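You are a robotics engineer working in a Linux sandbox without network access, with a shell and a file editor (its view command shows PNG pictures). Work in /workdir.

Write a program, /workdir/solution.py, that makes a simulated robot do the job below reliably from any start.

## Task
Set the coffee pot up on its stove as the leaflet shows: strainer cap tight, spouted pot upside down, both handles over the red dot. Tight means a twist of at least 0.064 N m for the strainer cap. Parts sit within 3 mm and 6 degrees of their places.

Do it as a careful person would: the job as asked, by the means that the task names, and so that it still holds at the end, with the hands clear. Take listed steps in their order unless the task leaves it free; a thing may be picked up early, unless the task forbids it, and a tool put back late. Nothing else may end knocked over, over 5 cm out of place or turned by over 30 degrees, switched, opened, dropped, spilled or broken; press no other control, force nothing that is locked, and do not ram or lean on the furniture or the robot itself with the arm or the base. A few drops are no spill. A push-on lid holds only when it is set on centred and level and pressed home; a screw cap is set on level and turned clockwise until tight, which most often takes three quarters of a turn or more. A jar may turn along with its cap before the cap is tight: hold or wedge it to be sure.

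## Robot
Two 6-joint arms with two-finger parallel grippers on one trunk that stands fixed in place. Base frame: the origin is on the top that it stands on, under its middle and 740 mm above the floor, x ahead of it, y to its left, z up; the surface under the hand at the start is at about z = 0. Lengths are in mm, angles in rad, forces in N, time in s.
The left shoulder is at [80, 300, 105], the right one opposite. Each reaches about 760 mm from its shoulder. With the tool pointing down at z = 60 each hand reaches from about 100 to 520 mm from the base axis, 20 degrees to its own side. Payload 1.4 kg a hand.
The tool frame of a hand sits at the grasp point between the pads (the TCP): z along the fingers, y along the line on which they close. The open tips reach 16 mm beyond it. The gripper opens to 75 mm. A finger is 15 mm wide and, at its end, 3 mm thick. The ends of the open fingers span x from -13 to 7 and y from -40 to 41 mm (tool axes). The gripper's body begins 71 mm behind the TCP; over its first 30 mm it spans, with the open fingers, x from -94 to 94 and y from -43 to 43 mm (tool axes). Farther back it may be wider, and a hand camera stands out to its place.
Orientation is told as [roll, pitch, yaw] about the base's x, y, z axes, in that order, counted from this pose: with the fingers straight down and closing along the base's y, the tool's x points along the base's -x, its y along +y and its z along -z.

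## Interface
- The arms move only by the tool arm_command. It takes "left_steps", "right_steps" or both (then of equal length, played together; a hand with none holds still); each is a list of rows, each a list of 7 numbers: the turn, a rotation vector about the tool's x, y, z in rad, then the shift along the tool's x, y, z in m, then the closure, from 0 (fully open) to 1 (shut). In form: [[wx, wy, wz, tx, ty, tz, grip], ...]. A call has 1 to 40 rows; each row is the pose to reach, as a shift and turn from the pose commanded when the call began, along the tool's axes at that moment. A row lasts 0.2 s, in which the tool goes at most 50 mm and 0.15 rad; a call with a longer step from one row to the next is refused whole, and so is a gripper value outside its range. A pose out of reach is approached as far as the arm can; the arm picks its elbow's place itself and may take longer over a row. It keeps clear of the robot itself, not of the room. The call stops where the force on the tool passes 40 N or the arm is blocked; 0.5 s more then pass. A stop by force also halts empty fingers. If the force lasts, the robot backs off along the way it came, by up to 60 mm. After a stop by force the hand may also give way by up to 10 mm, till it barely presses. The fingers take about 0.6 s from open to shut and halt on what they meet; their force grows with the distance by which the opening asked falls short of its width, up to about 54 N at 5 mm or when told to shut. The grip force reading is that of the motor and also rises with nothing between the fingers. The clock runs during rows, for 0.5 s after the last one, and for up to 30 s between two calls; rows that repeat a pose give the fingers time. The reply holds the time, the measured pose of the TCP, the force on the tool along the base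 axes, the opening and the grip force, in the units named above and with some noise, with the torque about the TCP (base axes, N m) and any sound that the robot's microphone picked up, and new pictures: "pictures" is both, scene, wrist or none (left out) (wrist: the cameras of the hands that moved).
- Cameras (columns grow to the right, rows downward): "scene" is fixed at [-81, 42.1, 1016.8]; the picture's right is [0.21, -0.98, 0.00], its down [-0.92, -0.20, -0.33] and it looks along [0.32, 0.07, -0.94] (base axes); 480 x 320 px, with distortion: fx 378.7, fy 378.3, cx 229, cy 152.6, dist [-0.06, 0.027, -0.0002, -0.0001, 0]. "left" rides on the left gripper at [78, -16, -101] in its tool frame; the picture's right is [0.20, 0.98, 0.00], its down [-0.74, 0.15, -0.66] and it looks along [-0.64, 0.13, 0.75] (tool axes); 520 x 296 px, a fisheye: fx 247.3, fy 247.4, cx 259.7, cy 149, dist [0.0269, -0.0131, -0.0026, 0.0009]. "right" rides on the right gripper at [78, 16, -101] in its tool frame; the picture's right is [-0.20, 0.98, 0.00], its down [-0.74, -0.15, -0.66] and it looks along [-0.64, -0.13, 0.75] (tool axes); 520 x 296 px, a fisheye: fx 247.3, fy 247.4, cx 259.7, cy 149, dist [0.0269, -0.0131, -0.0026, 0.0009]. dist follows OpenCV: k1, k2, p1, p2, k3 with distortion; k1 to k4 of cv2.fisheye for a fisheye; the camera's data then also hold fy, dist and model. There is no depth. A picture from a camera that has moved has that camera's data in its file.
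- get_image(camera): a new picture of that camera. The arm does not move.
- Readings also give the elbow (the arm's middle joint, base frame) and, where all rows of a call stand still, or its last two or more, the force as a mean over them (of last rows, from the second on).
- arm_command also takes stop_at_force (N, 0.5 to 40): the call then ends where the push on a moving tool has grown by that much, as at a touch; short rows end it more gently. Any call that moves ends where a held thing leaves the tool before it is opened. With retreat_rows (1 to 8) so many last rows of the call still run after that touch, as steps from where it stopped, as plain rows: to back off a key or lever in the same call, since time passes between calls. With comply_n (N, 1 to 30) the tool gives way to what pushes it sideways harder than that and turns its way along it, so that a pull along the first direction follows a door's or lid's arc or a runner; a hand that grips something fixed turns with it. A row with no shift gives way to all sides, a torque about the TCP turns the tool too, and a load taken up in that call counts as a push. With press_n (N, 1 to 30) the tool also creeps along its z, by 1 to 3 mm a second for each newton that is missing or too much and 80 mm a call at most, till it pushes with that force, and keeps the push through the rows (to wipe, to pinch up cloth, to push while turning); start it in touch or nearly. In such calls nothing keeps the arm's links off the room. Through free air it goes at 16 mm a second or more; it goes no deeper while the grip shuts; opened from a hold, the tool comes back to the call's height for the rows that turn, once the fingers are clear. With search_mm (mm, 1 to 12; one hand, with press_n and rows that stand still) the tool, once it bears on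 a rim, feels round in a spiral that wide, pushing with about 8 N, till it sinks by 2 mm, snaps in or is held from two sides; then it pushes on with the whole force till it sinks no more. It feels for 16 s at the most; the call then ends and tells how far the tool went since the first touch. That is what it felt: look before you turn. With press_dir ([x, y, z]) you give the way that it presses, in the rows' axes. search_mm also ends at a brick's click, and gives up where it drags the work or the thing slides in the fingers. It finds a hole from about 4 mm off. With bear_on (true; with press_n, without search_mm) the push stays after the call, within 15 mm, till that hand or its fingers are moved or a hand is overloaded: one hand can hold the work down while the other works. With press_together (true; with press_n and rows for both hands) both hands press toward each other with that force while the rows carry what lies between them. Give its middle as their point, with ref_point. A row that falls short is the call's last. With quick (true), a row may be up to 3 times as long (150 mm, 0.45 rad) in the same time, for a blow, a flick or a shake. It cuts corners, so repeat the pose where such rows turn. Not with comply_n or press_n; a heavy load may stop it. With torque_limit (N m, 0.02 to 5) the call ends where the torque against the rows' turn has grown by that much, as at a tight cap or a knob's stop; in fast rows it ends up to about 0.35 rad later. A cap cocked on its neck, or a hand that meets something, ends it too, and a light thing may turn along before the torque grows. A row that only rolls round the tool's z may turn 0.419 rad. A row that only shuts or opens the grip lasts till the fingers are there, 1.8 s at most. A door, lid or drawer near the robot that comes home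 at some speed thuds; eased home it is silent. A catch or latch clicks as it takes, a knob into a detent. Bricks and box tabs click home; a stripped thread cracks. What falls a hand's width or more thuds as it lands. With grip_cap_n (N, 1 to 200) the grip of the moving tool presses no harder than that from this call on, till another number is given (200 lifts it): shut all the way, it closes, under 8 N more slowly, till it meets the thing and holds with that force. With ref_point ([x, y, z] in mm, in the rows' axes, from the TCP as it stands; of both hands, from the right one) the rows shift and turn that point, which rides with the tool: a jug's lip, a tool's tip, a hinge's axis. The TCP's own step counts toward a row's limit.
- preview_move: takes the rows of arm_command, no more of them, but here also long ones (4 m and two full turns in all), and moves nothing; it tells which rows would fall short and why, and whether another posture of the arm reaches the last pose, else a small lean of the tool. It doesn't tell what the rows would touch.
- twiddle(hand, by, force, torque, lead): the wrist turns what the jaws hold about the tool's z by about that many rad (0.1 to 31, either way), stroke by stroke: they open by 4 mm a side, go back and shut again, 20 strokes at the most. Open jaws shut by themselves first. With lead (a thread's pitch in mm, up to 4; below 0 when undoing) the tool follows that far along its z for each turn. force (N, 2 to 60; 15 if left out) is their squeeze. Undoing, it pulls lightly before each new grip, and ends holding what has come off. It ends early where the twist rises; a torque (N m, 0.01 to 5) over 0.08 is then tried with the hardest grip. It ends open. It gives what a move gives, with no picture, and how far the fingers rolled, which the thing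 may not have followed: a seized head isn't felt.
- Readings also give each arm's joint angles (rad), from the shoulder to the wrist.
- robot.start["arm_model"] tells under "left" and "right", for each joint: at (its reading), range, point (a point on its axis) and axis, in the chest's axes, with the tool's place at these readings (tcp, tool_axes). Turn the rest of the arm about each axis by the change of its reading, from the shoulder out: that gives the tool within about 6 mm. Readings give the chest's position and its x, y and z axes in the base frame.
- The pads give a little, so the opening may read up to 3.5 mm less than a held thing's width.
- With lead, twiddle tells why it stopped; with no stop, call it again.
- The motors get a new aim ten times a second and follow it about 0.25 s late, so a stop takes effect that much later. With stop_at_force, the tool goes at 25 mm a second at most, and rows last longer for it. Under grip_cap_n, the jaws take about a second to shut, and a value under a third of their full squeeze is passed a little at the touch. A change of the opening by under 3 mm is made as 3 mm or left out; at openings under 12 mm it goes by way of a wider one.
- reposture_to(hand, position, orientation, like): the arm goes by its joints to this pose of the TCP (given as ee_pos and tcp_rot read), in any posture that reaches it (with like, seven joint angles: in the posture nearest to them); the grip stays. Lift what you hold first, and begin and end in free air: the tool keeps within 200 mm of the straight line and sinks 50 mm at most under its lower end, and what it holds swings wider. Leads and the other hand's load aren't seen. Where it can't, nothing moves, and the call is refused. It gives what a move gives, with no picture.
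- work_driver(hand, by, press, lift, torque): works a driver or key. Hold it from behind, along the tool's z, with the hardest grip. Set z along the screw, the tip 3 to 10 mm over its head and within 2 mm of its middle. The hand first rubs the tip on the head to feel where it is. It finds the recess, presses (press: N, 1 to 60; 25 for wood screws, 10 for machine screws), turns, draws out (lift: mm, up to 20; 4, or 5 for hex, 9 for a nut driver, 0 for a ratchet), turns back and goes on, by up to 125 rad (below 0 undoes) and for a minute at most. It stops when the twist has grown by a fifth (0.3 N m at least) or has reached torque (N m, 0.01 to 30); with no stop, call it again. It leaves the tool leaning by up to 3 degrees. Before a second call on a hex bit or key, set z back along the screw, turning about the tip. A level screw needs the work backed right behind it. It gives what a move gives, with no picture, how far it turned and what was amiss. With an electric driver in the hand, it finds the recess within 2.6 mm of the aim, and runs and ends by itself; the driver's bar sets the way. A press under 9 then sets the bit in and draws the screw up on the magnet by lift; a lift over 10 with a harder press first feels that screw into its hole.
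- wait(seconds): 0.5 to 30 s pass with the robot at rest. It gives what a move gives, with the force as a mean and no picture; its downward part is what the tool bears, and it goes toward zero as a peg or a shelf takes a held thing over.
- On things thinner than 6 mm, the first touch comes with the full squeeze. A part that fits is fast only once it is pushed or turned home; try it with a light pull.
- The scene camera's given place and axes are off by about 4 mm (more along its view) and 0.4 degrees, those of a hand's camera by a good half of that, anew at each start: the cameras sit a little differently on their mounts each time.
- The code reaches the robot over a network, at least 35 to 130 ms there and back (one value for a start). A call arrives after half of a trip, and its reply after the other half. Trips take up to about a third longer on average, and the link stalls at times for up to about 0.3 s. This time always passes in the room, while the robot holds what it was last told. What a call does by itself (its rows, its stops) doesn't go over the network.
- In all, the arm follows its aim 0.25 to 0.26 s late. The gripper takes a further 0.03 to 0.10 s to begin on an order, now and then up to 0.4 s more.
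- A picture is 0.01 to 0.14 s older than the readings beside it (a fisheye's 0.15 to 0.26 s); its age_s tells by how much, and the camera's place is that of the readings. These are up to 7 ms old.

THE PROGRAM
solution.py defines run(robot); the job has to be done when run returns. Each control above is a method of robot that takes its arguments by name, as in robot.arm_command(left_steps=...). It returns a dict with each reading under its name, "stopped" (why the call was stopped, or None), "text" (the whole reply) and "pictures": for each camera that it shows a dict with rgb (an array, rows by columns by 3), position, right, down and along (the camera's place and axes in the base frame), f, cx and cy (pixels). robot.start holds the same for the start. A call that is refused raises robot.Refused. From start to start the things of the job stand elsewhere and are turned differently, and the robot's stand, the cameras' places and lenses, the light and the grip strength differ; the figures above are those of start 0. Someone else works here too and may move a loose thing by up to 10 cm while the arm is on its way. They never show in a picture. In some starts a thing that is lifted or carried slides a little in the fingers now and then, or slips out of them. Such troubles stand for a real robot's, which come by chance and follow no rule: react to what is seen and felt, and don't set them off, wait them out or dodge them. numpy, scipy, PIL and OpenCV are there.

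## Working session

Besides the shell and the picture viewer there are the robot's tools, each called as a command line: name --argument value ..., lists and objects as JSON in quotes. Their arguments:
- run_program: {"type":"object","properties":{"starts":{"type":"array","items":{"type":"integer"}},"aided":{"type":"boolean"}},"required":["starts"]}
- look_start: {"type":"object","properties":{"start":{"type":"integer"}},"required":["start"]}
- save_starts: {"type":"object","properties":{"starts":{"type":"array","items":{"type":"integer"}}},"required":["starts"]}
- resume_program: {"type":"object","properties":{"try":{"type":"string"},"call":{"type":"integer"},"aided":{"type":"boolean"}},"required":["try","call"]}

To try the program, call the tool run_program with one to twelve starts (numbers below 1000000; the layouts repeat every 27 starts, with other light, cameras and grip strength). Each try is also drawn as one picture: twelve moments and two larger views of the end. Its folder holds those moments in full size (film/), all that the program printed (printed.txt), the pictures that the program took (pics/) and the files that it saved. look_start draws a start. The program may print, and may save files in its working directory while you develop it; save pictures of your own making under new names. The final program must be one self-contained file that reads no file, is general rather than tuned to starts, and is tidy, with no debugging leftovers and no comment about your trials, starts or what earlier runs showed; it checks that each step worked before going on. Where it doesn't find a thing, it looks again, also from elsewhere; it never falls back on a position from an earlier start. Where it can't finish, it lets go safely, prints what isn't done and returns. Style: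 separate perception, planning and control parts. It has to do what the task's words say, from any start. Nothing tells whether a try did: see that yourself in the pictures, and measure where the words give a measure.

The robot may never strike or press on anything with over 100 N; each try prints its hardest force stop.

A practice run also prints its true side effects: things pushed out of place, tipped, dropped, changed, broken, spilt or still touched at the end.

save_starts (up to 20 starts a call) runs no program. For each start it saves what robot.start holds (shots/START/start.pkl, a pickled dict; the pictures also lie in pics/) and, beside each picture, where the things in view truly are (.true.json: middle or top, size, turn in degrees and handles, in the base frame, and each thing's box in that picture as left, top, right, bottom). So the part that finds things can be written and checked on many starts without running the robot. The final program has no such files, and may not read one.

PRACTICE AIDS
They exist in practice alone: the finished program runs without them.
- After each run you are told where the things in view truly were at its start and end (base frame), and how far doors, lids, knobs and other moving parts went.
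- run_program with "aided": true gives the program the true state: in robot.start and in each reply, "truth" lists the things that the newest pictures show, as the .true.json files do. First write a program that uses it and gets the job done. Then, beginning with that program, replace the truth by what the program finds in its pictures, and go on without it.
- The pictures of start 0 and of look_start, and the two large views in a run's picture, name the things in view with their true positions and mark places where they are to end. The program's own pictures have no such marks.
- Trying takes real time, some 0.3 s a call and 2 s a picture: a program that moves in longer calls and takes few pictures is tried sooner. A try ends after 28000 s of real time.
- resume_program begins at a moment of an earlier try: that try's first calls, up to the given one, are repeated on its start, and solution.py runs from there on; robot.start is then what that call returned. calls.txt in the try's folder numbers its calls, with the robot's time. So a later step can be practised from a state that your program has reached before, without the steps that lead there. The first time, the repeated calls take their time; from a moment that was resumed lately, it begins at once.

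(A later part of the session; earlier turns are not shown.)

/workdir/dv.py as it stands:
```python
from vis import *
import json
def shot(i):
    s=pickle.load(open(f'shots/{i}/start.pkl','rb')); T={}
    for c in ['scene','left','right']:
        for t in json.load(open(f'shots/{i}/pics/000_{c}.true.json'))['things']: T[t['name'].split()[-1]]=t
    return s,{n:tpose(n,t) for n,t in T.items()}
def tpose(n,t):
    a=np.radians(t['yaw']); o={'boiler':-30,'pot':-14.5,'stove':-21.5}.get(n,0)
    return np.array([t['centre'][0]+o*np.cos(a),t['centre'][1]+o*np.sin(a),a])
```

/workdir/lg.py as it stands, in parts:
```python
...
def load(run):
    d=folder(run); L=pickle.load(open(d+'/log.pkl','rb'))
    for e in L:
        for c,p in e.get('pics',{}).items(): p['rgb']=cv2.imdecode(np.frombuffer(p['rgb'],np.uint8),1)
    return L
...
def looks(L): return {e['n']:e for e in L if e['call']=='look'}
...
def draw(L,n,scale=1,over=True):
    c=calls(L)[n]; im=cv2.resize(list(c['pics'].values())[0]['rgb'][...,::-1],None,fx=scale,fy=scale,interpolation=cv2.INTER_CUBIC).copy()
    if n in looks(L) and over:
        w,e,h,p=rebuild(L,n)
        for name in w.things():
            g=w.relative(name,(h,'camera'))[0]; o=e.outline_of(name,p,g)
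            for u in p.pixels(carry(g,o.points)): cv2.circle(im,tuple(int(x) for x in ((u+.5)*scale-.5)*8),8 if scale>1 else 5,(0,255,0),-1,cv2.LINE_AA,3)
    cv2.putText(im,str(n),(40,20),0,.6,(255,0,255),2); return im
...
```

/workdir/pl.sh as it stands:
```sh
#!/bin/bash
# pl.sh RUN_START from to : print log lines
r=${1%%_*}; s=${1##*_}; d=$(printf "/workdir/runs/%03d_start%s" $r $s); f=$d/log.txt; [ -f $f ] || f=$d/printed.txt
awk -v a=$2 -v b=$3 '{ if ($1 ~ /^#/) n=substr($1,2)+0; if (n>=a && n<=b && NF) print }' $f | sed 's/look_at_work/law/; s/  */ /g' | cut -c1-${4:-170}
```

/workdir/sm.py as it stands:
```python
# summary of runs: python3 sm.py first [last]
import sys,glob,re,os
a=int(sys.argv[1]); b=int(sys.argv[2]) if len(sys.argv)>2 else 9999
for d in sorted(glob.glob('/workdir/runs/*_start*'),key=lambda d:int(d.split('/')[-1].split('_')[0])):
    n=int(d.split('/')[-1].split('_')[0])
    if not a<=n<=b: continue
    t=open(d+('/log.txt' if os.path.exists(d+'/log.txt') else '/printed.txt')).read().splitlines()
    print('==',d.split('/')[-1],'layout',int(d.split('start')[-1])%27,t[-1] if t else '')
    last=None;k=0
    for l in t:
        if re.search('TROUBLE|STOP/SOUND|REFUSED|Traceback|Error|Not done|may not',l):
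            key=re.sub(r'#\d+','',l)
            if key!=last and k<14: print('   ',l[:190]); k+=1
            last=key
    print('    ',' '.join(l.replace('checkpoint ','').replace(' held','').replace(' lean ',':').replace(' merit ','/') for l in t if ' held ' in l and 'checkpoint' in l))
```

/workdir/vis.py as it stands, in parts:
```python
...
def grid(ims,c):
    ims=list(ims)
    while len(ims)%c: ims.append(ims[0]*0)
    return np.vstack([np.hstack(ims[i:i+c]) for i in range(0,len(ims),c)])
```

```bash
cd /workdir && python3 sm.py 26
```

```text
== 026_start3 layout 3 END ["the pot's handle over the dot"]
    #40 TROUBLE ('the boiler has been moved',) check<reach_for<bring<place<attempt<run
     #25 burner left:0.38/34 #46 boiler left:0.12/26 #61 basket left:0.25/26 #78 cap left:0.25/31 #188 pot right:0.00/28 #202 pot left:0.38/27
== 026_start1 layout 1 END ['the boiler on the posts']
    #107 TROUBLE ('the basket is not where it was',) __init__<expect<leave_on_stove<seat<put_on<bring
    #124 TROUBLE ('could not find the basket',) complete<attempt<run<run<run<<module>
    #184 TROUBLE ('there were too many setbacks',) attempt<run<run<run<<module><_run_code
    Not done: the basket in the boiler; the cap tight; the boiler's handle over the dot; the pot on top; the pot's handle over the dot
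     #28 burner left:0.38/34 #47 boiler left:0.12/33 #64 basket left:0.38/30
== 026_start2 layout 2 END ["the pot's handle over the dot"]
    #73 TROUBLE ('the boiler does not go onto its seat',) seat<put_on<bring<place<attempt<run
    #179 STOP/SOUND None ['heard: thud'] let_go<leave_on_stove<seat
    #186 TROUBLE ('the fingers did not close on the cap',) grip<bring<place<tighten_cap<attempt<run
    #305 TROUBLE ('the cap is not where it was',) __init__<expect<look<tighten<tighten_cap<attempt
     #25 burner left:0.38/34 #42 boiler left:0.12/34 #91 boiler right:0.12/40 #138 boiler right:0.00/42 #157 basket left:0.25/32 #174 cap left:0.12/32 #202 cap left:0.12/38 #348 pot right:0.52/26
== 026_start4 layout 4 END ['the basket in the boiler']
    #83 TROUBLE ('the boiler does not go onto its seat',) seat<put_on<bring<place<attempt<run
    #155 REFUSED arm_command the rows must be a list of 1 to 40 entries
    #155 TROUBLE ('a move of the left arm was refused: the rows must be a list of 1 to 40 entries',) play<relax<tighten<tighten_cap<attempt<run
    #173 REFUSED arm_command the rows must be a list of 1 to 40 entries
    #173 TROUBLE ('a move of the left arm was refused: the rows must be a list of 1 to 40 entries',) play<relax<tighten<tighten_cap<attempt<run
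    #188 REFUSED arm_command the rows must be a list of 1 to 40 entries
    #188 TROUBLE ('a move of the left arm was refused: the rows must be a list of 1 to 40 entries',) play<relax<tighten<tighten_cap<attempt<run
    #203 REFUSED arm_command the rows must be a list of 1 to 40 entries
    #203 TROUBLE ('a move of the left arm was refused: the rows must be a list of 1 to 40 entries',) play<relax<tighten<tighten_cap<attempt<run
    #218 REFUSED arm_command the rows must be a list of 1 to 40 entries
    #218 TROUBLE ('a move of the left arm was refused: the rows must be a list of 1 to 40 entries',) play<relax<tighten<tighten_cap<attempt<run
    #233 REFUSED arm_command the rows must be a list of 1 to 40 entries
    #233 TROUBLE ('a move of the left arm was refused: the rows must be a list of 1 to 40 entries',) play<relax<tighten<tighten_cap<attempt<run
    #248 REFUSED arm_command the rows must be a list of 1 to 40 entries
     #26 burner right:0.38/34 #46 boiler left:0.25/30 #98 boiler right:0.12/38 #116 basket left:0.38/28 #135 cap left:0.38/28
== 026_start5 layout 5 END ["the boiler's handle over the dot"]
    #60 STOP/SOUND stopped in row 8 (left hand): the held thing left the tool; the commanded pose is now the measured one [] lift<bring<place
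    #60 TROUBLE ('the left arm was stopped: stopped in row 8 (left hand): the held thing left the tool; the commanded pose is now the measured one',) play<follow<_follow<go<lift<bring
    #210 STOP/SOUND stopped in row 6 (right hand): the held thing left the tool; the commanded pose is now the measured one [] put_down<bring<place
    #210 TROUBLE ('the right arm was stopped: stopped in row 6 (right hand): the held thing left the tool; the commanded pose is now the measured one',) play<follow<_follow<travel<put_down<bring
    #231 TROUBLE ('the pot is not where it was',) __init__<expect<check<reach_for<bring<place
    #266 TROUBLE ('could not find the pot',) complete<attempt<run<run<run<<module>
    #338 TROUBLE ('there were too many setbacks',) attempt<run<run<run<<module><_run_code
    Not done: the pot on top; the pot's handle over the dot
     #26 burner right:0.38/34 #44 boiler left:0.12/33 #75 basket right:0.38/37 #94 cap left:0.25/31 #209 pot right:0.12/31
```

```bash
cd /workdir && ./pl.sh 26_1 44 112 200
```

```text
#44 check l boiler | boi 0.94/81/1 sto 0.82/34/0 pot 0.97/40/1 
#46 grip l boiler | boi 1.00/57/2 sto 0.82/34/0 pot 0.81/56/0 
#47 lift l boiler | boi 1.00/58/0 sto 0.83/35/1 bur 1.00/12/0 pot 0.84/61/1 
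#47 checkpoint boiler held left lean 0.12 merit 33
#48 law l boiler,stove | boi 1.00/58/1 sto 1.00/37/0 bas 0.94/68/1 pot 1.00/27/0 MISS [ 2.4 1.9 24.4] y-0.2 t1.8 true [ 3. 1.4 19. ] y2 t3
#49 law l boiler,stove | boi 0.98/58/0 sto 1.00/35/0 bas 1.00/61/0 cap 0.98/52/1 pot 1.00/28/0 MISS [ 0.5 0.9 19.1] y-0.0 t2.1 true [ 0.8 0.7 13. ] y2 t3
#50 law l boiler,stove | boi 1.00/58/0 sto 0.97/35/0 bas 0.95/56/0 cap 0.98/47/0 pot 1.00/30/0 MISS [-1. 0.1 13.7] y-0.1 t2.0 true [-1.3 -0. 8. ] y2 t3
#51 law l boiler,stove | boi 1.00/58/0 sto 0.94/36/4 bas 0.93/57/1 cap 0.94/47/0 pot 0.93/30/0 MISS [-0.2 0.4 14.4] y-0.0 t2.0 true [-0.1 0.8 9. ] y2 t3
#52 law l boiler,stove | boi 1.00/58/0 sto 0.97/35/0 bas 0.96/55/1 cap 0.96/45/0 pot 0.97/29/0 MISS [-1.6 -0.3 14.2] y-0.1 t2.3 true [-1.3 -0. 8. ] y2 t3
#53 law l boiler,stove | boi 0.98/58/0 sto 0.97/34/4 bas 0.93/58/1 cap 0.98/49/1 pot 0.93/30/1 MISS [ 0.3 -0.3 13.4] y0.0 t2.0 true [ 0.7 -0.3 8. ] y2 t3
#54 law l boiler,stove | boi 1.00/58/0 sto 0.97/33/2 bas 0.92/53/1 cap 0.93/44/0 pot 1.00/33/0 MISS [-0.5 -0.3 6.4] y0.1 t2.1 true [-0.3 -0.2 1. ] y2 t3
#55 law l boiler,stove | boi 1.00/58/0 sto 0.94/33/1 bas 0.92/50/2 cap 1.00/40/1 pot 1.00/33/0 MISS [0.6 0.3 1.9] y-0.3 t1.9 true [ 0.8 0.7 -3. ] y2 t3
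#58 leave_on_stove l boiler | boi 0.94/85/2 sto 0.82/40/2 bas 0.96/76/5 pot 0.98/56/0 MISS [-0.9 0.1 0. ] y-1.1 t-0.1 true [-1.3 0.5 0. ] y1 t0
#58 checkpoint the basket in the boiler
#59 check l basket | bas 0.97/89/3 cap 0.86/64/2 
#60 check l basket | bas 0.90/87/1 cap 0.97/64/1 
#61 check l basket | bas 0.92/86/0 cap 0.84/64/0 
#63 grip l basket | bas 0.92/74/1 cap 0.68/47/4 
#64 lift l basket | bas 0.91/77/0 cap 1.00/24/0 
#64 checkpoint basket held left lean 0.38 merit 30
#65 law l basket,boiler | bas 0.91/77/0 boi 1.00/33/1 pot 1.00/44/1 MISS [ 1.1 1.9 63.6] y-0.0 t0.2 true [ 2. 2.4 64. ] y-0 t0
#66 law l basket,boiler | bas 0.94/77/0 boi 0.94/33/1 pot 1.00/44/1 MISS [-0.1 1.3 59.4] y-0.0 t0.1 true [ 0.9 1.6 60. ] y-0 t0
#67 law l basket,boiler | bas 0.88/77/0 boi 0.65/33/2 boi 1.00/33/1 pot 0.93/42/1 MISS [-1.5 -0.3 50.7] y-0.0 t0.1 true [ 0.7 0.6 53. ] y-0 t0
#68 law l basket,boiler | bas 0.92/77/0 boi 0.97/33/1 pot 0.95/41/1 MISS [ 0.7 0.2 52.6] y-0.0 t0.2 true [ 2.8 1.3 56. ] y-0 t0
#69 law l basket,boiler | bas 0.92/77/0 boi 0.91/35/0 sto 0.83/12/1 pot 0.97/40/0 MISS [-0.2 0.2 46.8] y-0.0 t0.3 true [ 2. 2.4 50. ] y-0 t0
#70 law l basket,boiler | bas 0.18/78/5 bas 0.89/76/15 boi 0.47/25/12 boi 0.95/25/1 pot 0.95/41/2 MISS [ 0.1 3. 36.5] y-0.0 t10.1 true [-2.5 -0.4 40. ] y-0 t10
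#71 law l basket,boiler | bas 0.11/78/1 bas 0.57/80/8 boi 0.92/40/3 pot 0.93/45/4 NOT SEEN {'basket'} MISS [-16.3 -4. 36.2] y-0.0 t4.3 true [-3.5 -0.3 35. ] y-0 t11
#72 law l basket,boiler | bas 0.25/78/5 bas 0.89/77/13 boi 0.11/20/1 boi 0.74/20/2 pot 0.90/52/0 MISS [11.7 0.2 46.2] y-0.0 t12.5 true [-3.1 -5.3 49. ] y-0 t12
#73 law l basket,boiler | bas 0.85/76/1 boi 0.28/25/2 boi 0.68/25/9 pot 0.96/27/0 MISS [-2.7 -7.9 51.8] y-0.0 t0.4 true [-0.5 -4.2 58. ] y-0 t0
#74 law l basket,boiler | bas 0.85/71/1 boi 0.43/16/7 boi 1.00/16/2 pot 0.87/23/3 MISS [ 2.1 0.6 50.9] y-0.0 t0.2 true [ 1.1 1.1 52. ] y-0 t0
#75 law l basket,boiler | bas 0.84/67/1 boi 0.86/29/13 pot 0.78/23/1 MISS [-4.7 -3.3 47.7] y-0.0 t0.6 true [ 1. 0.1 51. ] y-0 t0
#76 law l basket,boiler | bas 0.82/63/1 boi 0.00/29/0 boi 0.10/23/1 pot 0.94/18/0 NOT SEEN {'boiler'} MISS [ 0.8 1.1 53.4] y-0.0 t0.2 true [ 19. 18.5 134. ] y-0 t1
#77 law l basket,boiler | bas 0.80/62/0 bas 0.73/62/2 boi 0.04/33/0 boi 0.25/22/2 pot 0.90/20/2 NOT SEEN {'boiler'} MISS [ 0.3 0.7 52.1] y-0.0 t0.2 true [ 17.9 17.6 133. ] y-0 t0
#78 law l basket,boiler | bas 0.81/61/0 boi 0.08/14/0 boi 0.40/14/1 pot 0.74/23/0 NOT SEEN {'boiler'} MISS [ 1.3 0.4 45.3] y-0.0 t0.1 true [ 18.9 17.5 126. ] y-0 t0
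#79 law l basket,boiler | bas 0.79/61/0 bas 0.79/61/0 boi 0.40/25/9 boi 0.42/25/3 pot 0.88/32/0 NOT SEEN {'boiler'} MISS [ 1. -0.2 34.4] y-0.0 t0.3 true [ 18.8 16.5 114. ] y-0 t1
#80 law l basket,boiler | bas 0.77/63/0 bas 0.78/63/0 boi 0.21/36/2 boi 0.24/35/2 pot 0.93/27/0 NOT SEEN {'boiler'} MISS [-4.4 1.1 28.8] y-0.0 t1.8 true [ 19.6 22.9 108. ] y-0 t2
#81 law l basket,boiler | bas 0.86/63/1 boi 0.29/33/3 boi 0.69/26/3 pot 0.89/18/1 MISS [-5. 0.2 48.3] y-0.0 t0.3 true [ 21.6 22.7 133. ] y-0 t0
#82 law l basket,boiler | bas 0.85/63/1 boi 0.53/23/2 boi 0.61/23/0 pot 0.89/18/0 MISS [-1.2 1.2 53.9] y-0.0 t0.3 true [ 24.3 20.3 139. ] y-0 t1
#83 law l basket,boiler | bas 0.78/61/1 bas 0.75/61/0 boi 0.60/23/0 boi 0.41/23/0 pot 0.82/17/1 MISS [-1.6 0.8 53.3] y-0.0 t0.1 true [ 24.3 20.3 138. ] y-0 t0
#84 law l basket,boiler | bas 0.91/60/1 boi 0.50/20/5 boi 0.50/21/1 pot 0.75/20/3 MISS [-2. -0.9 54.2] y-0.0 t0.3 true [ 24.9 17.2 139. ] y-0 t1
#85 law l basket,boiler | bas 0.80/59/0 bas 0.81/61/0 boi 0.09/31/2 boi 0.33/31/0 pot 1.00/22/0 NOT SEEN {'boiler'} MISS [ 0.7 -0.5 45.6] y-0.0 t0.2 true [ 27.1 18.9 130. ] y-0 t0
#86 law l basket,boiler | bas 0.79/59/0 bas 0.83/61/0 boi 0.09/32/6 boi 0.41/32/3 pot 0.93/29/1 NOT SEEN {'boiler'} MISS [ 0.9 0.5 33.2] y-0.0 t0.4 true [ 27.3 19.9 118. ] y-0 t0
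#87 law l basket,boiler | bas 0.77/59/0 bas 0.80/61/0 boi 0.31/36/1 boi 0.37/38/3 pot 0.95/20/0 NOT SEEN {'boiler'} MISS [ 0.4 0.5 23.5] y-0.0 t0.2 true [ 27.3 19.9 109. ] y-0 t1
#88 law l basket,boiler | bas 0.19/60/3 bas 0.88/60/2 boi 0.21/43/2 boi 0.39/44/4 NOT SEEN {'boiler'} MISS [-8.3 -0.1 22.7] y-0.0 t5.1 true [ 22.3 20.5 107. ] y-0 t6
#89 law l basket,boiler | boi 0.24/29/2 boi 0.41/29/2 NOT SEEN {'basket', 'boiler'} MISS [ 2.4 1. 51.3] y-0.0 t0.3 true [ 36. 20.7 138. ] y-0 t1
#90 law l basket,boiler | boi 0.23/31/1 boi 0.80/16/3 NOT SEEN {'basket'} MISS [-0.4 -0.2 49.2] y-0.0 t0.3 true [ 36. 20.7 139. ] y-0 t1
#91 law l basket,boiler | boi 0.47/22/1 boi 0.63/22/0 pot 1.00/12/4 NOT SEEN {'basket', 'boiler'} MISS [ 0.6 1. 51.5] y-0.0 t0.1 true [ 37.2 22.6 142. ] y-0 t1
#92 law l basket,boiler | boi 0.08/37/2 boi 0.24/25/2 NOT SEEN {'basket', 'boiler'} MISS [ 2.3 1. 42.6] y-0.0 t0.1 true [ 39.1 21.3 133. ] y-0 t1
#93 law l basket,boiler | boi 0.22/37/10 boi 0.26/38/2 NOT SEEN {'basket', 'boiler'} MISS [ 3.7 1.2 31.5] y-0.0 t0.4 true [ 40.1 21.2 122. ] y-0 t1
#94 law l basket,boiler | boi 0.09/43/7 boi 0.23/39/4 NOT SEEN {'basket', 'boiler'} MISS [ 3.5 0.9 20.9] y-0.0 t0.4 true [ 39.2 22.3 111. ] y-0 t1
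#95 law l basket,boiler | boi 0.17/49/11 boi 0.27/50/3 pot 0.93/14/1 NOT SEEN {'basket', 'boiler'} MISS [ 3.1 0.7 11.9] y-0.0 t0.2 true [ 40.2 22.2 102. ] y-0 t1
#96 law l basket,boiler | boi 0.26/54/5 boi 0.28/54/2 NOT SEEN {'basket', 'boiler'} MISS [-5.9 -0.9 13.5] y-0.0 t3.1 true [ 36.6 23.1 100. ] y-0 t7
#97 law l basket,boiler | boi 0.47/21/4 boi 0.68/21/3 NOT SEEN {'basket'} MISS [-5.1 0.6 46.3] y-0.0 t0.3 true [ 41. 22.6 137. ] y-0 t10
#98 law l basket,boiler | boi 0.44/19/0 boi 0.41/19/0 NOT SEEN {'basket', 'boiler'} MISS [ 1. -0.4 53.5] y-0.0 t0.2 true [ 47.8 20.7 144. ] y-0 t10
#99 law l basket,boiler | boi 0.61/18/2 boi 0.56/18/0 NOT SEEN {'basket'} MISS [ 0.5 -0.7 52.6] y-0.0 t0.1 true [ 47.9 21.6 143. ] y-0 t10
#100 law l basket,boiler | boi 0.08/29/1 boi 0.44/20/2 NOT SEEN {'basket', 'boiler'} MISS [ 1.4 0.4 45. ] y-0.0 t0.2 true [ 48.8 20.5 136. ] y-0 t10
#101 law l basket,boiler | boi 0.11/37/1 boi 0.24/37/1 NOT SEEN {'basket', 'boiler'} MISS [ 2. -0.9 33.8] y-0.0 t0.2 true [ 48.8 20.5 125. ] y-0 t10
#102 law l basket,boiler | boi 0.11/41/17 boi 0.23/39/3 NOT SEEN {'basket', 'boiler'} MISS [ 2. -0.6 22.1] y-0.0 t0.2 true [ 48.9 21.5 113. ] y-0 t10
#103 law l basket,boiler | boi 0.22/53/9 boi 0.25/53/4 pot 0.80/10/1 NOT SEEN {'basket', 'boiler'} MISS [ 1.3 -1.4 11. ] y-0.0 t0.2 true [ 48.6 19.5 101. ] y-0 t10
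#104 law l basket,boiler | boi 0.33/56/5 boi 0.30/56/1 pot 0.88/24/0 NOT SEEN {'basket', 'boiler'} MISS [ 1.2 -0.7 -1.3] y-0.0 t0.1 true [48.9 21.5 89. ] y-0 t10
#107 leave_on_stove l basket | bas 0.18/88/5 bas 0.27/88/4 boi 0.62/16/1 NOT SEEN {'basket'} MISS [-0. -0.2 0. ] y-0.0 t7.2 true [299.2 -39.8 -7. ] y-0 t111
#107 TROUBLE ('the basket is not where it was',) __init__<expect<leave_on_stove<seat<put_on<bring
Setback: the basket is not where it was
#111 confirm r basket | bas 0.21/90/6 bas 0.21/90/1 sto 0.78/64/0 bur 0.00/29/0 NOT SEEN {'basket'} MISS [-0. -0.2 0. ] y-0.0 t7.2 true [299.2 -39.8 -7. ] y-0 t111
#112 confirm r basket | bas 0.23/90/14 bas 0.24/90/4 sto 0.48/42/0 sto 0.48/42/0 bur 0.19/32/9 NOT SEEN {'basket'} MISS [-0. -0.2 0. ] y-0.0 t7.2 true [299.2 -39.8 -7. ] y-0 t111
```

```bash
cd /workdir && cat lg.py lib.py ed.py
```

```text
from lib import *
import glob,sys
def folder(run):
    a=str(run).split('_'); return glob.glob('/workdir/runs/%03d_start%s'%(int(a[0]),a[1] if len(a)>1 else '*'))[0]
def load(run):
    d=folder(run); L=pickle.load(open(d+'/log.pkl','rb'))
    for e in L:
        for c,p in e.get('pics',{}).items(): p['rgb']=cv2.imdecode(np.frombuffer(p['rgb'],np.uint8),1)
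    return L
def calls(L): return {e['n']:e for e in L if 'reply' in e}
def looks(L): return {e['n']:e for e in L if e['call']=='look'}
def truth(e):
    out={}
    for t in e['reply'].get('truth') or []:
        n=t['name'].split()[-1]; out[n]=np.r_[tpose(n,t)[:2],t['foot_top_z'],t['yaw'],t['tilt']]
    return out
def rebuild(L,n,which='after'):
    k=looks(L)[n]; w=World(); w.__dict__.update({a:(dict(b) if isinstance(b,dict) else b.copy()) for a,b in k['before'].items()})
    if which=='after': w.__dict__.update({a:dict(b) for a,b in k['after'].items()})
    e=Eyes(w); e.opening=dict(k['opening']); e.leaflet=k['leaflet']; h=k['hand']
    return w,e,h,e.prepare(h,calls(L)[n]['pics'][h])
def draw(L,n,scale=1,over=True):
    c=calls(L)[n]; im=cv2.resize(list(c['pics'].values())[0]['rgb'][...,::-1],None,fx=scale,fy=scale,interpolation=cv2.INTER_CUBIC).copy()
    if n in looks(L) and over:
        w,e,h,p=rebuild(L,n)
        for name in w.things():
            g=w.relative(name,(h,'camera'))[0]; o=e.outline_of(name,p,g)
            for u in p.pixels(carry(g,o.points)): cv2.circle(im,tuple(int(x) for x in ((u+.5)*scale-.5)*8),8 if scale>1 else 5,(0,255,0),-1,cv2.LINE_AA,3)
    cv2.putText(im,str(n),(40,20),0,.6,(255,0,255),2); return im
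if __name__=='__main__':
    L=load(sys.argv[1]); ns=[int(x) for x in sys.argv[2].split(',')]; sc=float(sys.argv[3]) if len(sys.argv)>3 else 1
    for n in ns: print(n,{k:v.round(0).tolist() for k,v in truth(calls(L)[n]).items() if k!='leaflet'} if len(sys.argv)>4 else '')
    cv2.imwrite('v/a.png',grid([draw(L,n,sc) for n in ns],3 if sc<=1 else 2))
import glob as _g
exec(compile(''.join(open(f).read() for f in sorted(_g.glob('/workdir/src/[0-9]_*.py'))),'src','exec'))
import pickle, json
np.set_printoptions(precision=2,suppress=True,linewidth=170)
from dv import shot, tpose
from vis import grid
def sub(p,a,b,n=1):
    s=open(p).read(); assert s.count(a)>=1,(p,a); open(p,'w').write(s.replace(a,b) if n==0 else s.replace(a,b,n))
def between(p,a,b,new):
    s=open(p).read(); i=s.index(a); j=s.index(b,i) if b else len(s); open(p,'w').write(s[:i]+new+s[j:])
G,M,P,T,EY,PL,C,J=['/workdir/src/'+n+'.py' for n in '1_geometry 2_models 3_perception 4_tracking 5_eyes 6_planning 7_control 8_job'.split()]
```

```bash
cd /workdir && python3 lg.py 26_1 58,65,66,67,68,69,70,71,72 1 t | cut -c1-260
```

```text
58 {'stove': [146.0, 71.0, 0.0, 67.0, 98.0, 0.0], 'burner': [146.0, 71.0, 16.0, 40.0, -43.0, 0.0], 'boiler': [146.0, 69.0, 56.0, 116.0, 99.0, 0.0], 'basket': [266.0, 242.0, 0.0, 68.0, 114.0, 0.0], 'pot': [185.0, -68.0, 0.0, 60.0, 165.0, 0.0], 'cap': [442.0, 29
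65 {'stove': [146.0, 71.0, 0.0, 67.0, 98.0, 0.0], 'burner': [146.0, 71.0, 16.0, 40.0, -43.0, 0.0], 'boiler': [146.0, 69.0, 56.0, 116.0, 99.0, 0.0], 'basket': [143.0, 71.0, 130.0, 198.0, 54.0, 0.0], 'pot': [185.0, -68.0, 0.0, 60.0, 165.0, 0.0], 'cap': [442.0, 2
66 {'stove': [146.0, 71.0, 0.0, 67.0, 98.0, 0.0], 'burner': [146.0, 71.0, 16.0, 40.0, -43.0, 0.0], 'boiler': [146.0, 69.0, 56.0, 116.0, 99.0, 0.0], 'basket': [144.0, 70.0, 126.0, 194.0, 54.0, 0.0], 'pot': [185.0, -68.0, 0.0, 60.0, 165.0, 0.0], 'cap': [442.0, 2
67 {'stove': [146.0, 71.0, 0.0, 67.0, 98.0, 0.0], 'burner': [146.0, 71.0, 16.0, 40.0, -43.0, 0.0], 'boiler': [146.0, 69.0, 56.0, 116.0, 99.0, 0.0], 'basket': [145.0, 70.0, 119.0, 188.0, 53.0, 0.0], 'pot': [185.0, -68.0, 0.0, 60.0, 165.0, 0.0], 'cap': [442.0, 2
68 {'stove': [146.0, 71.0, 0.0, 67.0, 98.0, 0.0], 'burner': [146.0, 71.0, 16.0, 40.0, -43.0, 0.0], 'boiler': [146.0, 69.0, 56.0, 116.0, 99.0, 0.0], 'basket': [144.0, 72.0, 122.0, 190.0, 53.0, 0.0], 'pot': [185.0, -68.0, 0.0, 60.0, 165.0, 0.0], 'cap': [442.0, 2
69 {'stove': [146.0, 71.0, 0.0, 67.0, 98.0, 0.0], 'burner': [146.0, 71.0, 16.0, 40.0, -43.0, 0.0], 'boiler': [146.0, 70.0, 56.0, 116.0, 99.0, 0.0], 'basket': [143.0, 72.0, 116.0, 184.0, 53.0, 0.0], 'pot': [185.0, -68.0, 0.0, 60.0, 165.0, 0.0], 'cap': [442.0, 2
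70 {'stove': [146.0, 71.0, 0.0, 67.0, 98.0, 0.0], 'burner': [146.0, 71.0, 16.0, 40.0, -43.0, 0.0], 'boiler': [141.0, 71.0, 52.0, 122.0, 100.0, 6.0], 'basket': [142.0, 69.0, 102.0, 182.0, 53.0, 10.0], 'pot': [185.0, -68.0, 0.0, 60.0, 165.0, 0.0], 'cap': [442.0,
71 {'stove': [146.0, 71.0, 0.0, 67.0, 98.0, 0.0], 'burner': [146.0, 71.0, 16.0, 40.0, -43.0, 0.0], 'boiler': [142.0, 70.0, 55.0, 119.0, 100.0, 4.0], 'basket': [143.0, 67.0, 100.0, 181.0, 53.0, 11.0], 'pot': [185.0, -68.0, 0.0, 60.0, 165.0, 0.0], 'cap': [442.0,
72 {'stove': [146.0, 71.0, 0.0, 67.0, 98.0, 0.0], 'burner': [146.0, 71.0, 16.0, 40.0, -43.0, 0.0], 'boiler': [133.0, 83.0, 54.0, 133.0, 81.0, 9.0], 'basket': [139.0, 81.0, 113.0, 195.0, 53.0, 12.0], 'pot': [185.0, -68.0, 0.0, 60.0, 165.0, 0.0], 'cap': [442.0, 
```

View /workdir/v/a.png

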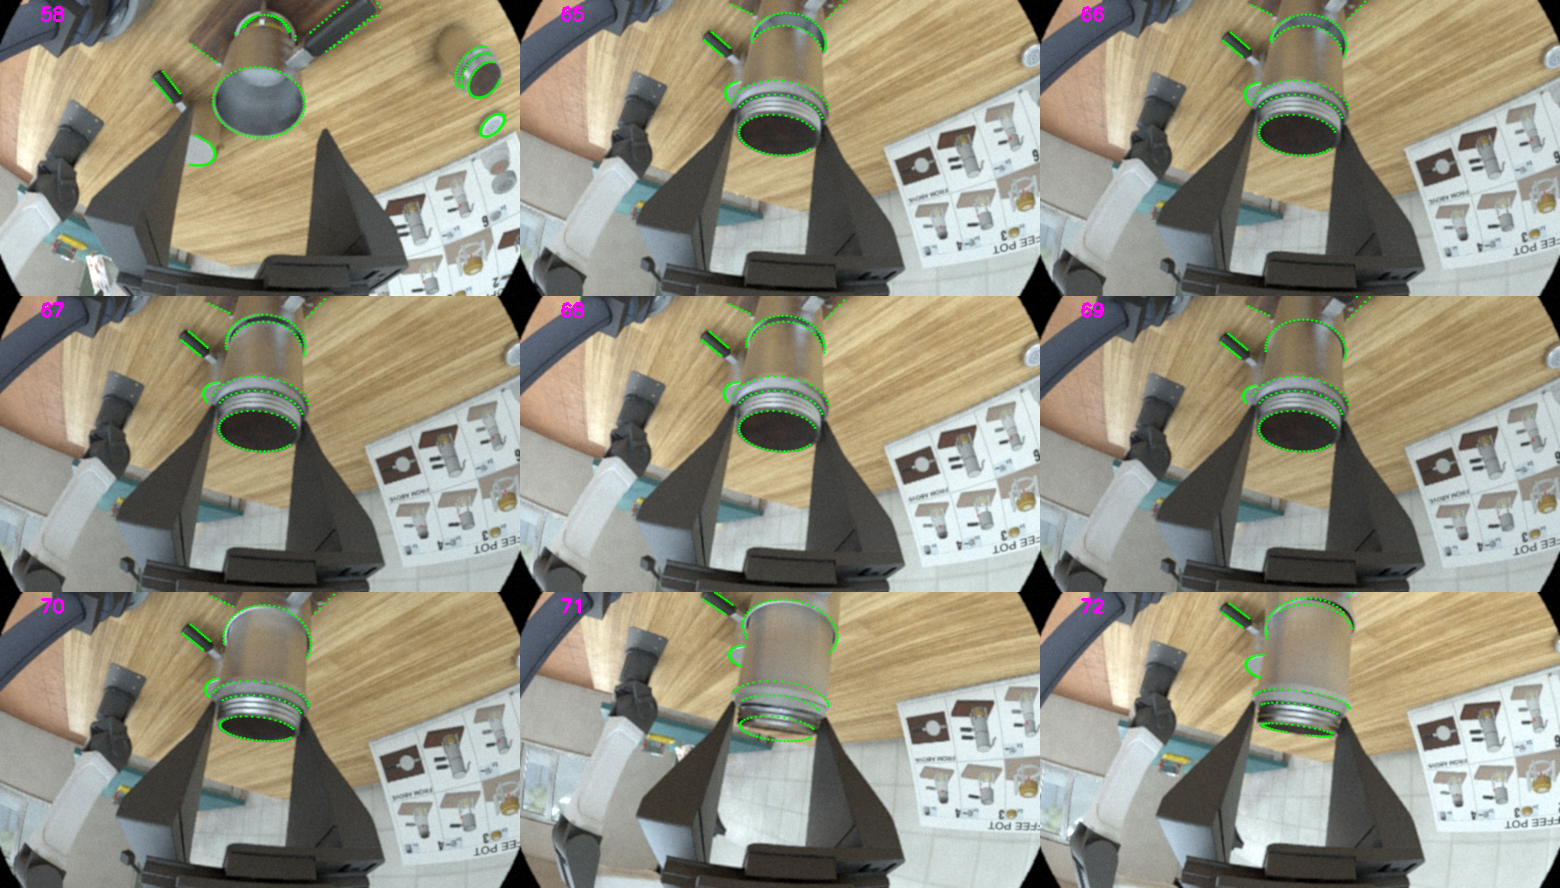

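```bash
cd /workdir && ./pl.sh 26_2 42 140 175 | grep -v check
```

```text
#42 lift l boiler | boi 0.96/57/0 bas 0.93/41/0 cap 0.94/64/1 
#44 law l boiler,stove | boi 0.88/57/0 sto 1.00/34/1 MISS [ 1.3 1.8 26.4] y0.2 t1.4 true [-0.4 -1.2 18. ] y2 t4
#45 law l boiler,stove | boi 0.88/57/0 sto 1.00/31/1 MISS [ 0.4 1.5 18.9] y0.2 t1.9 true [-1.8 -0.8 10. ] y2 t4
#46 law l boiler,stove | boi 0.90/57/0 sto 0.97/33/3 MISS [-0.8 0.1 13.5] y-0.0 t2.2 true [-3. -2.6 4. ] y2 t5
#47 law l boiler,stove | boi 0.88/57/0 sto 0.94/32/1 MISS [-0.4 -0.3 13.7] y-0.1 t2.0 true [-2.6 -3.5 4. ] y2 t4
#48 law l boiler,stove | boi 0.90/57/0 sto 0.97/32/0 MISS [-0.2 -0.6 14.1] y-0.1 t2.0 true [-2.6 -3.5 4. ] y2 t5
#49 law l boiler,stove | boi 0.88/57/0 sto 0.78/32/5 MISS [-0.6 -0.1 14.1] y-0.0 t2.0 true [-2.6 -3.5 4. ] y2 t5
#50 law l boiler,stove | boi 0.90/57/0 sto 0.94/32/3 MISS [ 0.1 -0.1 14.2] y-0.1 t1.9 true [-2.6 -3.5 4. ] y2 t5
#51 law l boiler,stove | boi 0.88/57/0 sto 1.00/32/0 MISS [ 0. -0.5 11.2] y0.0 t1.8 true [-2.6 -3.5 2. ] y2 t5
#52 law l boiler,stove | boi 0.90/57/0 sto 1.00/31/0 MISS [-0.2 1.4 12.6] y0.1 t2.0 true [-2.7 -1.2 3. ] y2 t5
#53 law l boiler,stove | boi 0.90/57/0 sto 0.97/32/1 MISS [-0.5 -0.2 14.1] y-0.1 t2.2 true [-2.6 -3.5 4. ] y2 t5
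#54 law l boiler,stove | boi 0.88/57/0 sto 0.97/31/4 MISS [ 1.3 -0.1 14. ] y-0.0 t1.9 true [-1.7 -3. 4. ] y2 t5
#55 law l boiler,stove | boi 0.90/57/0 sto 1.00/30/1 MISS [ 0.4 0.6 11.1] y0.0 t1.6 true [-3. -2.6 2. ] y2 t4
#56 law l boiler,stove | boi 0.90/57/0 sto 0.97/30/1 MISS [ 1.1 0.5 13. ] y0.0 t2.1 true [-1.7 -3. 3. ] y2 t5
#57 law l boiler,stove | boi 0.88/57/0 sto 1.00/31/1 MISS [ 1.3 1.3 13. ] y-0.0 t2.0 true [-2.2 -2.1 3. ] y2 t5
#58 law l boiler,stove | boi 0.88/57/0 sto 0.97/30/2 MISS [ 2.3 -0.2 14.8] y-0.1 t1.8 true [-0.3 -3.4 5. ] y2 t5
#59 law l boiler,stove | boi 0.85/57/0 sto 0.97/29/3 MISS [2.8 1.2 7.3] y0.2 t1.9 true [-0.4 -1.2 -2. ] y2 t4
#60 law l boiler,stove | boi 0.90/58/0 sto 1.00/27/0 MISS [4.8 2.3 3.6] y0.3 t1.1 true [ 1.3 -0.2 -4. ] y2 t4
#61 law l boiler,stove | boi 0.90/58/0 sto 1.00/31/0 MISS [-0.8 1.8 12.7] y0.3 t2.0 true [-3.5 -1.7 3. ] y2 t4
#62 law l boiler,stove | boi 0.88/58/0 sto 1.00/32/8 MISS [-2.1 0.4 13.7] y-0.4 t2.1 true [-5.3 -2.2 4. ] y1 t5
#63 law l boiler,stove | boi 0.85/58/0 sto 1.00/31/4 MISS [-1.6 0.9 13.9] y0.2 t2.1 true [-5.3 -2.7 4. ] y2 t5
#64 law l boiler,stove | boi 0.83/58/0 sto 1.00/32/3 MISS [-2. 0.2 13.7] y-0.1 t2.1 true [-5.3 -2.7 4. ] y2 t5
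#65 law l boiler,stove | boi 0.86/58/0 sto 0.97/32/0 MISS [-0.6 -0.7 14.6] y0.0 t1.8 true [-3.4 -4. 5. ] y2 t5
#66 law l boiler,stove | boi 0.85/57/0 sto 0.97/30/5 MISS [-0.7 0.5 11.4] y0.2 t1.7 true [-3.9 -3.1 2. ] y2 t5
#67 law l boiler,stove | boi 0.85/57/0 sto 1.00/31/0 MISS [ 0.2 2.1 12.9] y0.0 t2.1 true [-2.7 -1.2 3. ] y2 t5
#68 law l boiler,stove | boi 0.88/57/0 sto 0.97/32/2 MISS [ 0.1 2.1 13.7] y0.1 t2.3 true [-2.7 -1.2 3. ] y2 t5
#69 law l boiler,stove | boi 0.90/57/0 sto 1.00/31/0 MISS [ 0.4 2. 12.5] y0.0 t2.0 true [-2.7 -1.2 2. ] y2 t5
#70 law l boiler,stove | boi 0.90/57/0 sto 0.97/29/1 MISS [2.9 2.6 6.9] y0.2 t1.4 true [-0.4 -1.2 -2. ] y2 t4
#71 law l boiler,stove | boi 0.90/58/0 sto 0.96/28/1 MISS [4.2 2.4 3.6] y0.3 t0.9 true [ 1.3 -0.2 -4. ] y2 t4
#72 law l boiler,stove | boi 0.88/58/0 sto 0.97/31/1 MISS [ 0.9 -1.6 13.4] y-0.1 t1.8 true [-2.1 -4.4 4. ] y2 t5
#73 law l boiler,stove | boi 0.86/57/0 sto 0.97/30/1 MISS [ 1.2 -1.7 11.1] y-0.0 t1.6 true [-2.1 -4.4 1. ] y2 t5
#73 TROUBLE ('the boiler does not go onto its seat',) seat<put_on<bring<place<attempt<run
Setback: the boiler does not go onto its seat
#75 put_down l boiler | boi 0.91/57/1 sto 0.96/26/1 bur 1.00/15/1 
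#80 put_down l boiler | boi 0.94/80/4 sto 0.88/25/3 bur 1.00/14/0 
#87 home_in r boiler | boi 0.79/77/4 sto 1.00/71/0 
#88 home_in r boiler | boi 0.76/77/0 sto 0.99/73/0 
#90 grip r boiler | boi 0.88/58/2 sto 0.99/78/0 
#91 lift r boiler | boi 0.96/59/1 sto 0.97/77/1 
#92 law r boiler,stove | boi 0.96/58/1 sto 1.00/33/0 bas 0.96/92/0 MISS [-0.2 -3.4 23. ] y0.1 t1.5 true [ 0.1 -2.5 17. ] y3 t3
#93 law r boiler,stove | boi 0.96/58/0 sto 1.00/33/0 bas 0.91/92/1 MISS [ 0. 0.3 19.2] y0.0 t1.8 true [-0.5 0.6 13. ] y3 t3
#94 law r boiler,stove | boi 1.00/58/0 sto 1.00/33/0 bas 0.94/92/3 MISS [ 0.3 -0.5 13.9] y0.0 t1.8 true [-0.5 0.6 8. ] y3 t3
#95 law r boiler,stove | boi 0.94/58/0 sto 0.97/31/0 bas 0.91/92/0 MISS [ 0.3 -1.1 6.4] y0.1 t1.9 true [-0. -0.3 0. ] y3 t3
#96 law r boiler,stove | boi 1.00/58/0 sto 0.97/30/0 bas 0.90/92/0 MISS [ 1. -1.4 2.5] y0.0 t1.7 true [-0. -0.3 -3. ] y3 t3
#97 law r boiler,stove | boi 0.98/58/0 sto 0.94/31/4 bas 0.92/92/5 MISS [ 1. -1.6 13.3] y0.0 t1.6 true [ 1.4 -0.7 8. ] y3 t3
#98 law r boiler,stove | boi 0.98/57/0 sto 0.94/33/0 bas 0.96/92/1 MISS [-0.4 0.9 14.8] y0.4 t2.0 true [-0.9 0.9 8. ] y4 t4
#99 law r boiler,stove | boi 0.96/58/0 sto 0.97/32/2 bas 0.93/92/1 MISS [ 0.1 0.4 14.8] y0.2 t2.1 true [-0.9 0.9 8. ] y4 t3
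#100 law r boiler,stove | boi 0.98/57/0 sto 0.97/31/3 bas 0.90/87/2 MISS [ 0.2 -1.7 5.2] y0.2 t1.9 true [-0. -0.3 -2. ] y3 t3
#101 law r boiler,stove | boi 1.00/58/0 sto 0.93/29/5 bas 0.94/92/4 MISS [ 1.5 -1.4 2.7] y-0.0 t2.0 true [-0. -0.3 -4. ] y3 t3
#102 law r boiler,stove | boi 0.98/58/0 sto 0.97/31/0 bas 0.94/92/1 MISS [ 1.9 -1.2 12.8] y-0.1 t2.0 true [0.9 0.2 6. ] y3 t3
#103 law r boiler,stove | boi 1.00/58/0 sto 1.00/32/4 bas 0.92/92/0 MISS [ 1.4 -2.5 13.7] y-0.1 t2.1 true [ 0.5 -1.2 7. ] y3 t3
#104 law r boiler,stove | boi 0.96/58/0 sto 1.00/33/2 bas 0.95/92/1 MISS [ 0.7 0. 13.7] y-0.0 t2.1 true [0.4 1. 6. ] y3 t4
#105 law r boiler,stove | boi 0.96/58/0 sto 1.00/33/2 bas 0.95/92/2 MISS [ 1. -1.1 14.6] y0.0 t1.9 true [0.9 0.2 8. ] y3 t3
#106 law r boiler,stove | boi 0.98/58/0 sto 0.97/32/3 bas 0.93/92/1 MISS [ 0.7 -0.5 14.5] y0.0 t2.2 true [0.4 1. 7. ] y3 t4
#107 law r boiler,stove | boi 1.00/58/0 sto 0.97/30/0 bas 0.93/89/0 MISS [ 0.9 -1.8 5.5] y0.0 t2.2 true [-0. -0.3 -2. ] y3 t4
#108 law r boiler,stove | boi 0.98/57/0 sto 0.97/29/2 bas 0.90/89/1 MISS [ 1.5 -1.6 3.1] y0.0 t2.0 true [ 0.9 0.2 -4. ] y3 t3
#109 law r boiler,stove | boi 0.98/57/0 sto 0.94/33/7 bas 0.95/92/4 MISS [ 0.8 -0.3 13.2] y0.1 t1.9 true [0.4 1. 6. ] y3 t3
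#110 law r boiler,stove | boi 0.94/57/0 sto 1.00/33/0 bas 0.95/92/0 MISS [-1.3 -1.1 13.2] y0.1 t2.1 true [-1.4 0.1 6. ] y3 t4
#111 law r boiler,stove | boi 0.96/57/0 sto 0.97/33/1 bas 0.93/92/1 MISS [-1.2 -1. 13.3] y0.0 t2.1 true [-1.4 0.1 6. ] y3 t4
#112 law r boiler,stove | boi 0.94/58/0 sto 1.00/34/0 bas 0.95/92/0 MISS [-1.2 -1. 13.4] y0.1 t2.1 true [-1.4 0.1 6. ] y3 t4
#113 law r boiler,stove | boi 0.94/58/0 sto 0.97/33/0 bas 0.92/92/0 MISS [-1.2 -1. 13.5] y0.1 t1.9 true [-1.4 0.1 7. ] y3 t3
#114 law r boiler,stove | boi 0.98/58/0 sto 1.00/31/0 bas 0.89/89/1 MISS [-0.5 -1.7 6.7] y-0.1 t1.9 true [-0.9 -0.8 0. ] y3 t3
#115 law r boiler,stove | boi 0.98/58/0 sto 0.96/28/0 bas 0.93/92/1 MISS [ 1.2 -1.5 2.8] y-0.1 t1.6 true [-0. -0.3 -4. ] y3 t3
#116 law r boiler,stove | boi 0.98/58/0 sto 0.97/33/2 bas 0.94/92/1 MISS [ 1.8 -0.1 14.5] y0.1 t1.7 true [0.4 1. 8. ] y3 t3
#117 law r boiler,stove | boi 0.94/58/0 sto 0.97/33/3 bas 0.91/92/1 MISS [-0.5 -0.4 14.5] y0.1 t2.3 true [-1.3 -0.4 7. ] y4 t4
#118 law r boiler,stove | boi 0.94/58/0 sto 0.94/32/5 bas 0.94/92/1 MISS [-0.6 0.9 16.1] y0.1 t2.3 true [-0.9 0.9 8. ] y4 t4
#119 law r boiler,stove | boi 0.96/58/0 sto 0.75/44/3 bas 0.96/92/1 MISS [-0.1 1.9 15.8] y-0.2 t2.0 true [-0.6 2.8 8. ] y3 t4
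#120 law r boiler,stove | boi 0.98/58/0 sto 0.97/31/0 bas 0.88/87/0 MISS [ 0.8 -1.7 6.3] y0.1 t2.0 true [ 0. -0.8 -1. ] y4 t4
#121 law r boiler,stove | boi 0.94/58/0 sto 0.97/29/1 bas 0.94/89/1 MISS [ 1.4 -1.7 3.1] y-0.0 t1.6 true [-0. -0.3 -4. ] y3 t3
#122 law r boiler,stove | boi 0.96/58/0 sto 1.00/32/4 bas 0.92/92/3 MISS [ 0.7 -2.5 14.3] y0.0 t1.9 true [ 0.5 -1.2 7. ] y3 t4
#123 law r boiler,stove | boi 0.96/58/0 sto 0.97/32/0 bas 0.93/92/2 MISS [ 0.3 -1.4 14.2] y-0.1 t2.0 true [-0. -0.3 7. ] y3 t4
#124 law r boiler,stove | boi 0.94/58/0 sto 1.00/29/1 bas 0.95/89/1 MISS [ 0.6 -1.7 5.7] y-0.1 t2.0 true [-0. -0.3 -2. ] y3 t4
#125 law r boiler,stove | boi 0.94/58/0 sto 0.97/29/1 bas 0.89/92/1 MISS [ 1.6 -1.7 3.3] y-0.1 t1.9 true [ 0.5 -1.2 -4. ] y3 t3
#125 TROUBLE ('the boiler does not go onto its seat',) seat<put_on<bring<place<attempt<run
Setback: the boiler does not go onto its seat
#127 put_down r boiler | boi 1.00/58/1 sto 0.96/76/1 
#132 put_down r boiler | boi 0.98/84/2 sto 1.00/91/4 
#137 grip r boiler | boi 0.96/58/0 sto 0.86/93/10 bur 1.00/27/1 
#138 lift r boiler | boi 1.00/58/0 sto 0.86/99/11 bur 1.00/28/1 
#139 law r boiler,stove | boi 0.96/59/0 sto 0.92/60/0 MISS [ 3.1 -0. 23.8] y-0.3 t1.7 true [ 3.6 -0.6 21. ] y3 t2
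#140 law r boiler,stove | boi 0.91/59/0 sto 0.93/59/0 MISS [ 1.4 0.2 19.7] y-0.3 t2.0 true [ 2.2 -0.2 16. ] y3 t2
```

```bash
cd /workdir && ./pl.sh 26_2 36 42 175; python3 - <<'E'
from lg import *
L=load('26_2')
ims=[]
for n in (39,41,42,48,90,94):
    if n in looks(L):
        im=draw(L,n,2.5,over=(n in(48,)))[0:560,330:980]; cv2.putText(im,str(n),(10,20),0,.6,(255,0,255),2); ims.append(im)
cv2.imwrite('v/a.png',grid(ims,3))
E
```

```text
#36 leave_on_stove l burner | bur 1.00/32/0 sto 0.93/92/2 boi 1.00/74/1 bas 0.77/93/0 MISS [-0.7 0. 0. ] y-0.0 t0.0 true [ 0. -0.5 0. ] y0 t0
#36 checkpoint the boiler on the posts
#37 check l boiler | boi 0.99/85/1 bas 0.70/90/2 cap 1.00/55/4 
#38 check l boiler | boi 1.00/86/2 bas 0.90/91/0 cap 1.00/48/1 
#39 check l boiler | boi 0.67/81/2 cap 0.94/35/1 
#41 grip l boiler | boi 0.64/57/2 boi 0.98/56/3 cap 1.00/52/0 
#42 lift l boiler | boi 0.96/57/0 bas 0.93/41/0 cap 0.94/64/1 
#42 checkpoint boiler held left lean 0.12 merit 34
```

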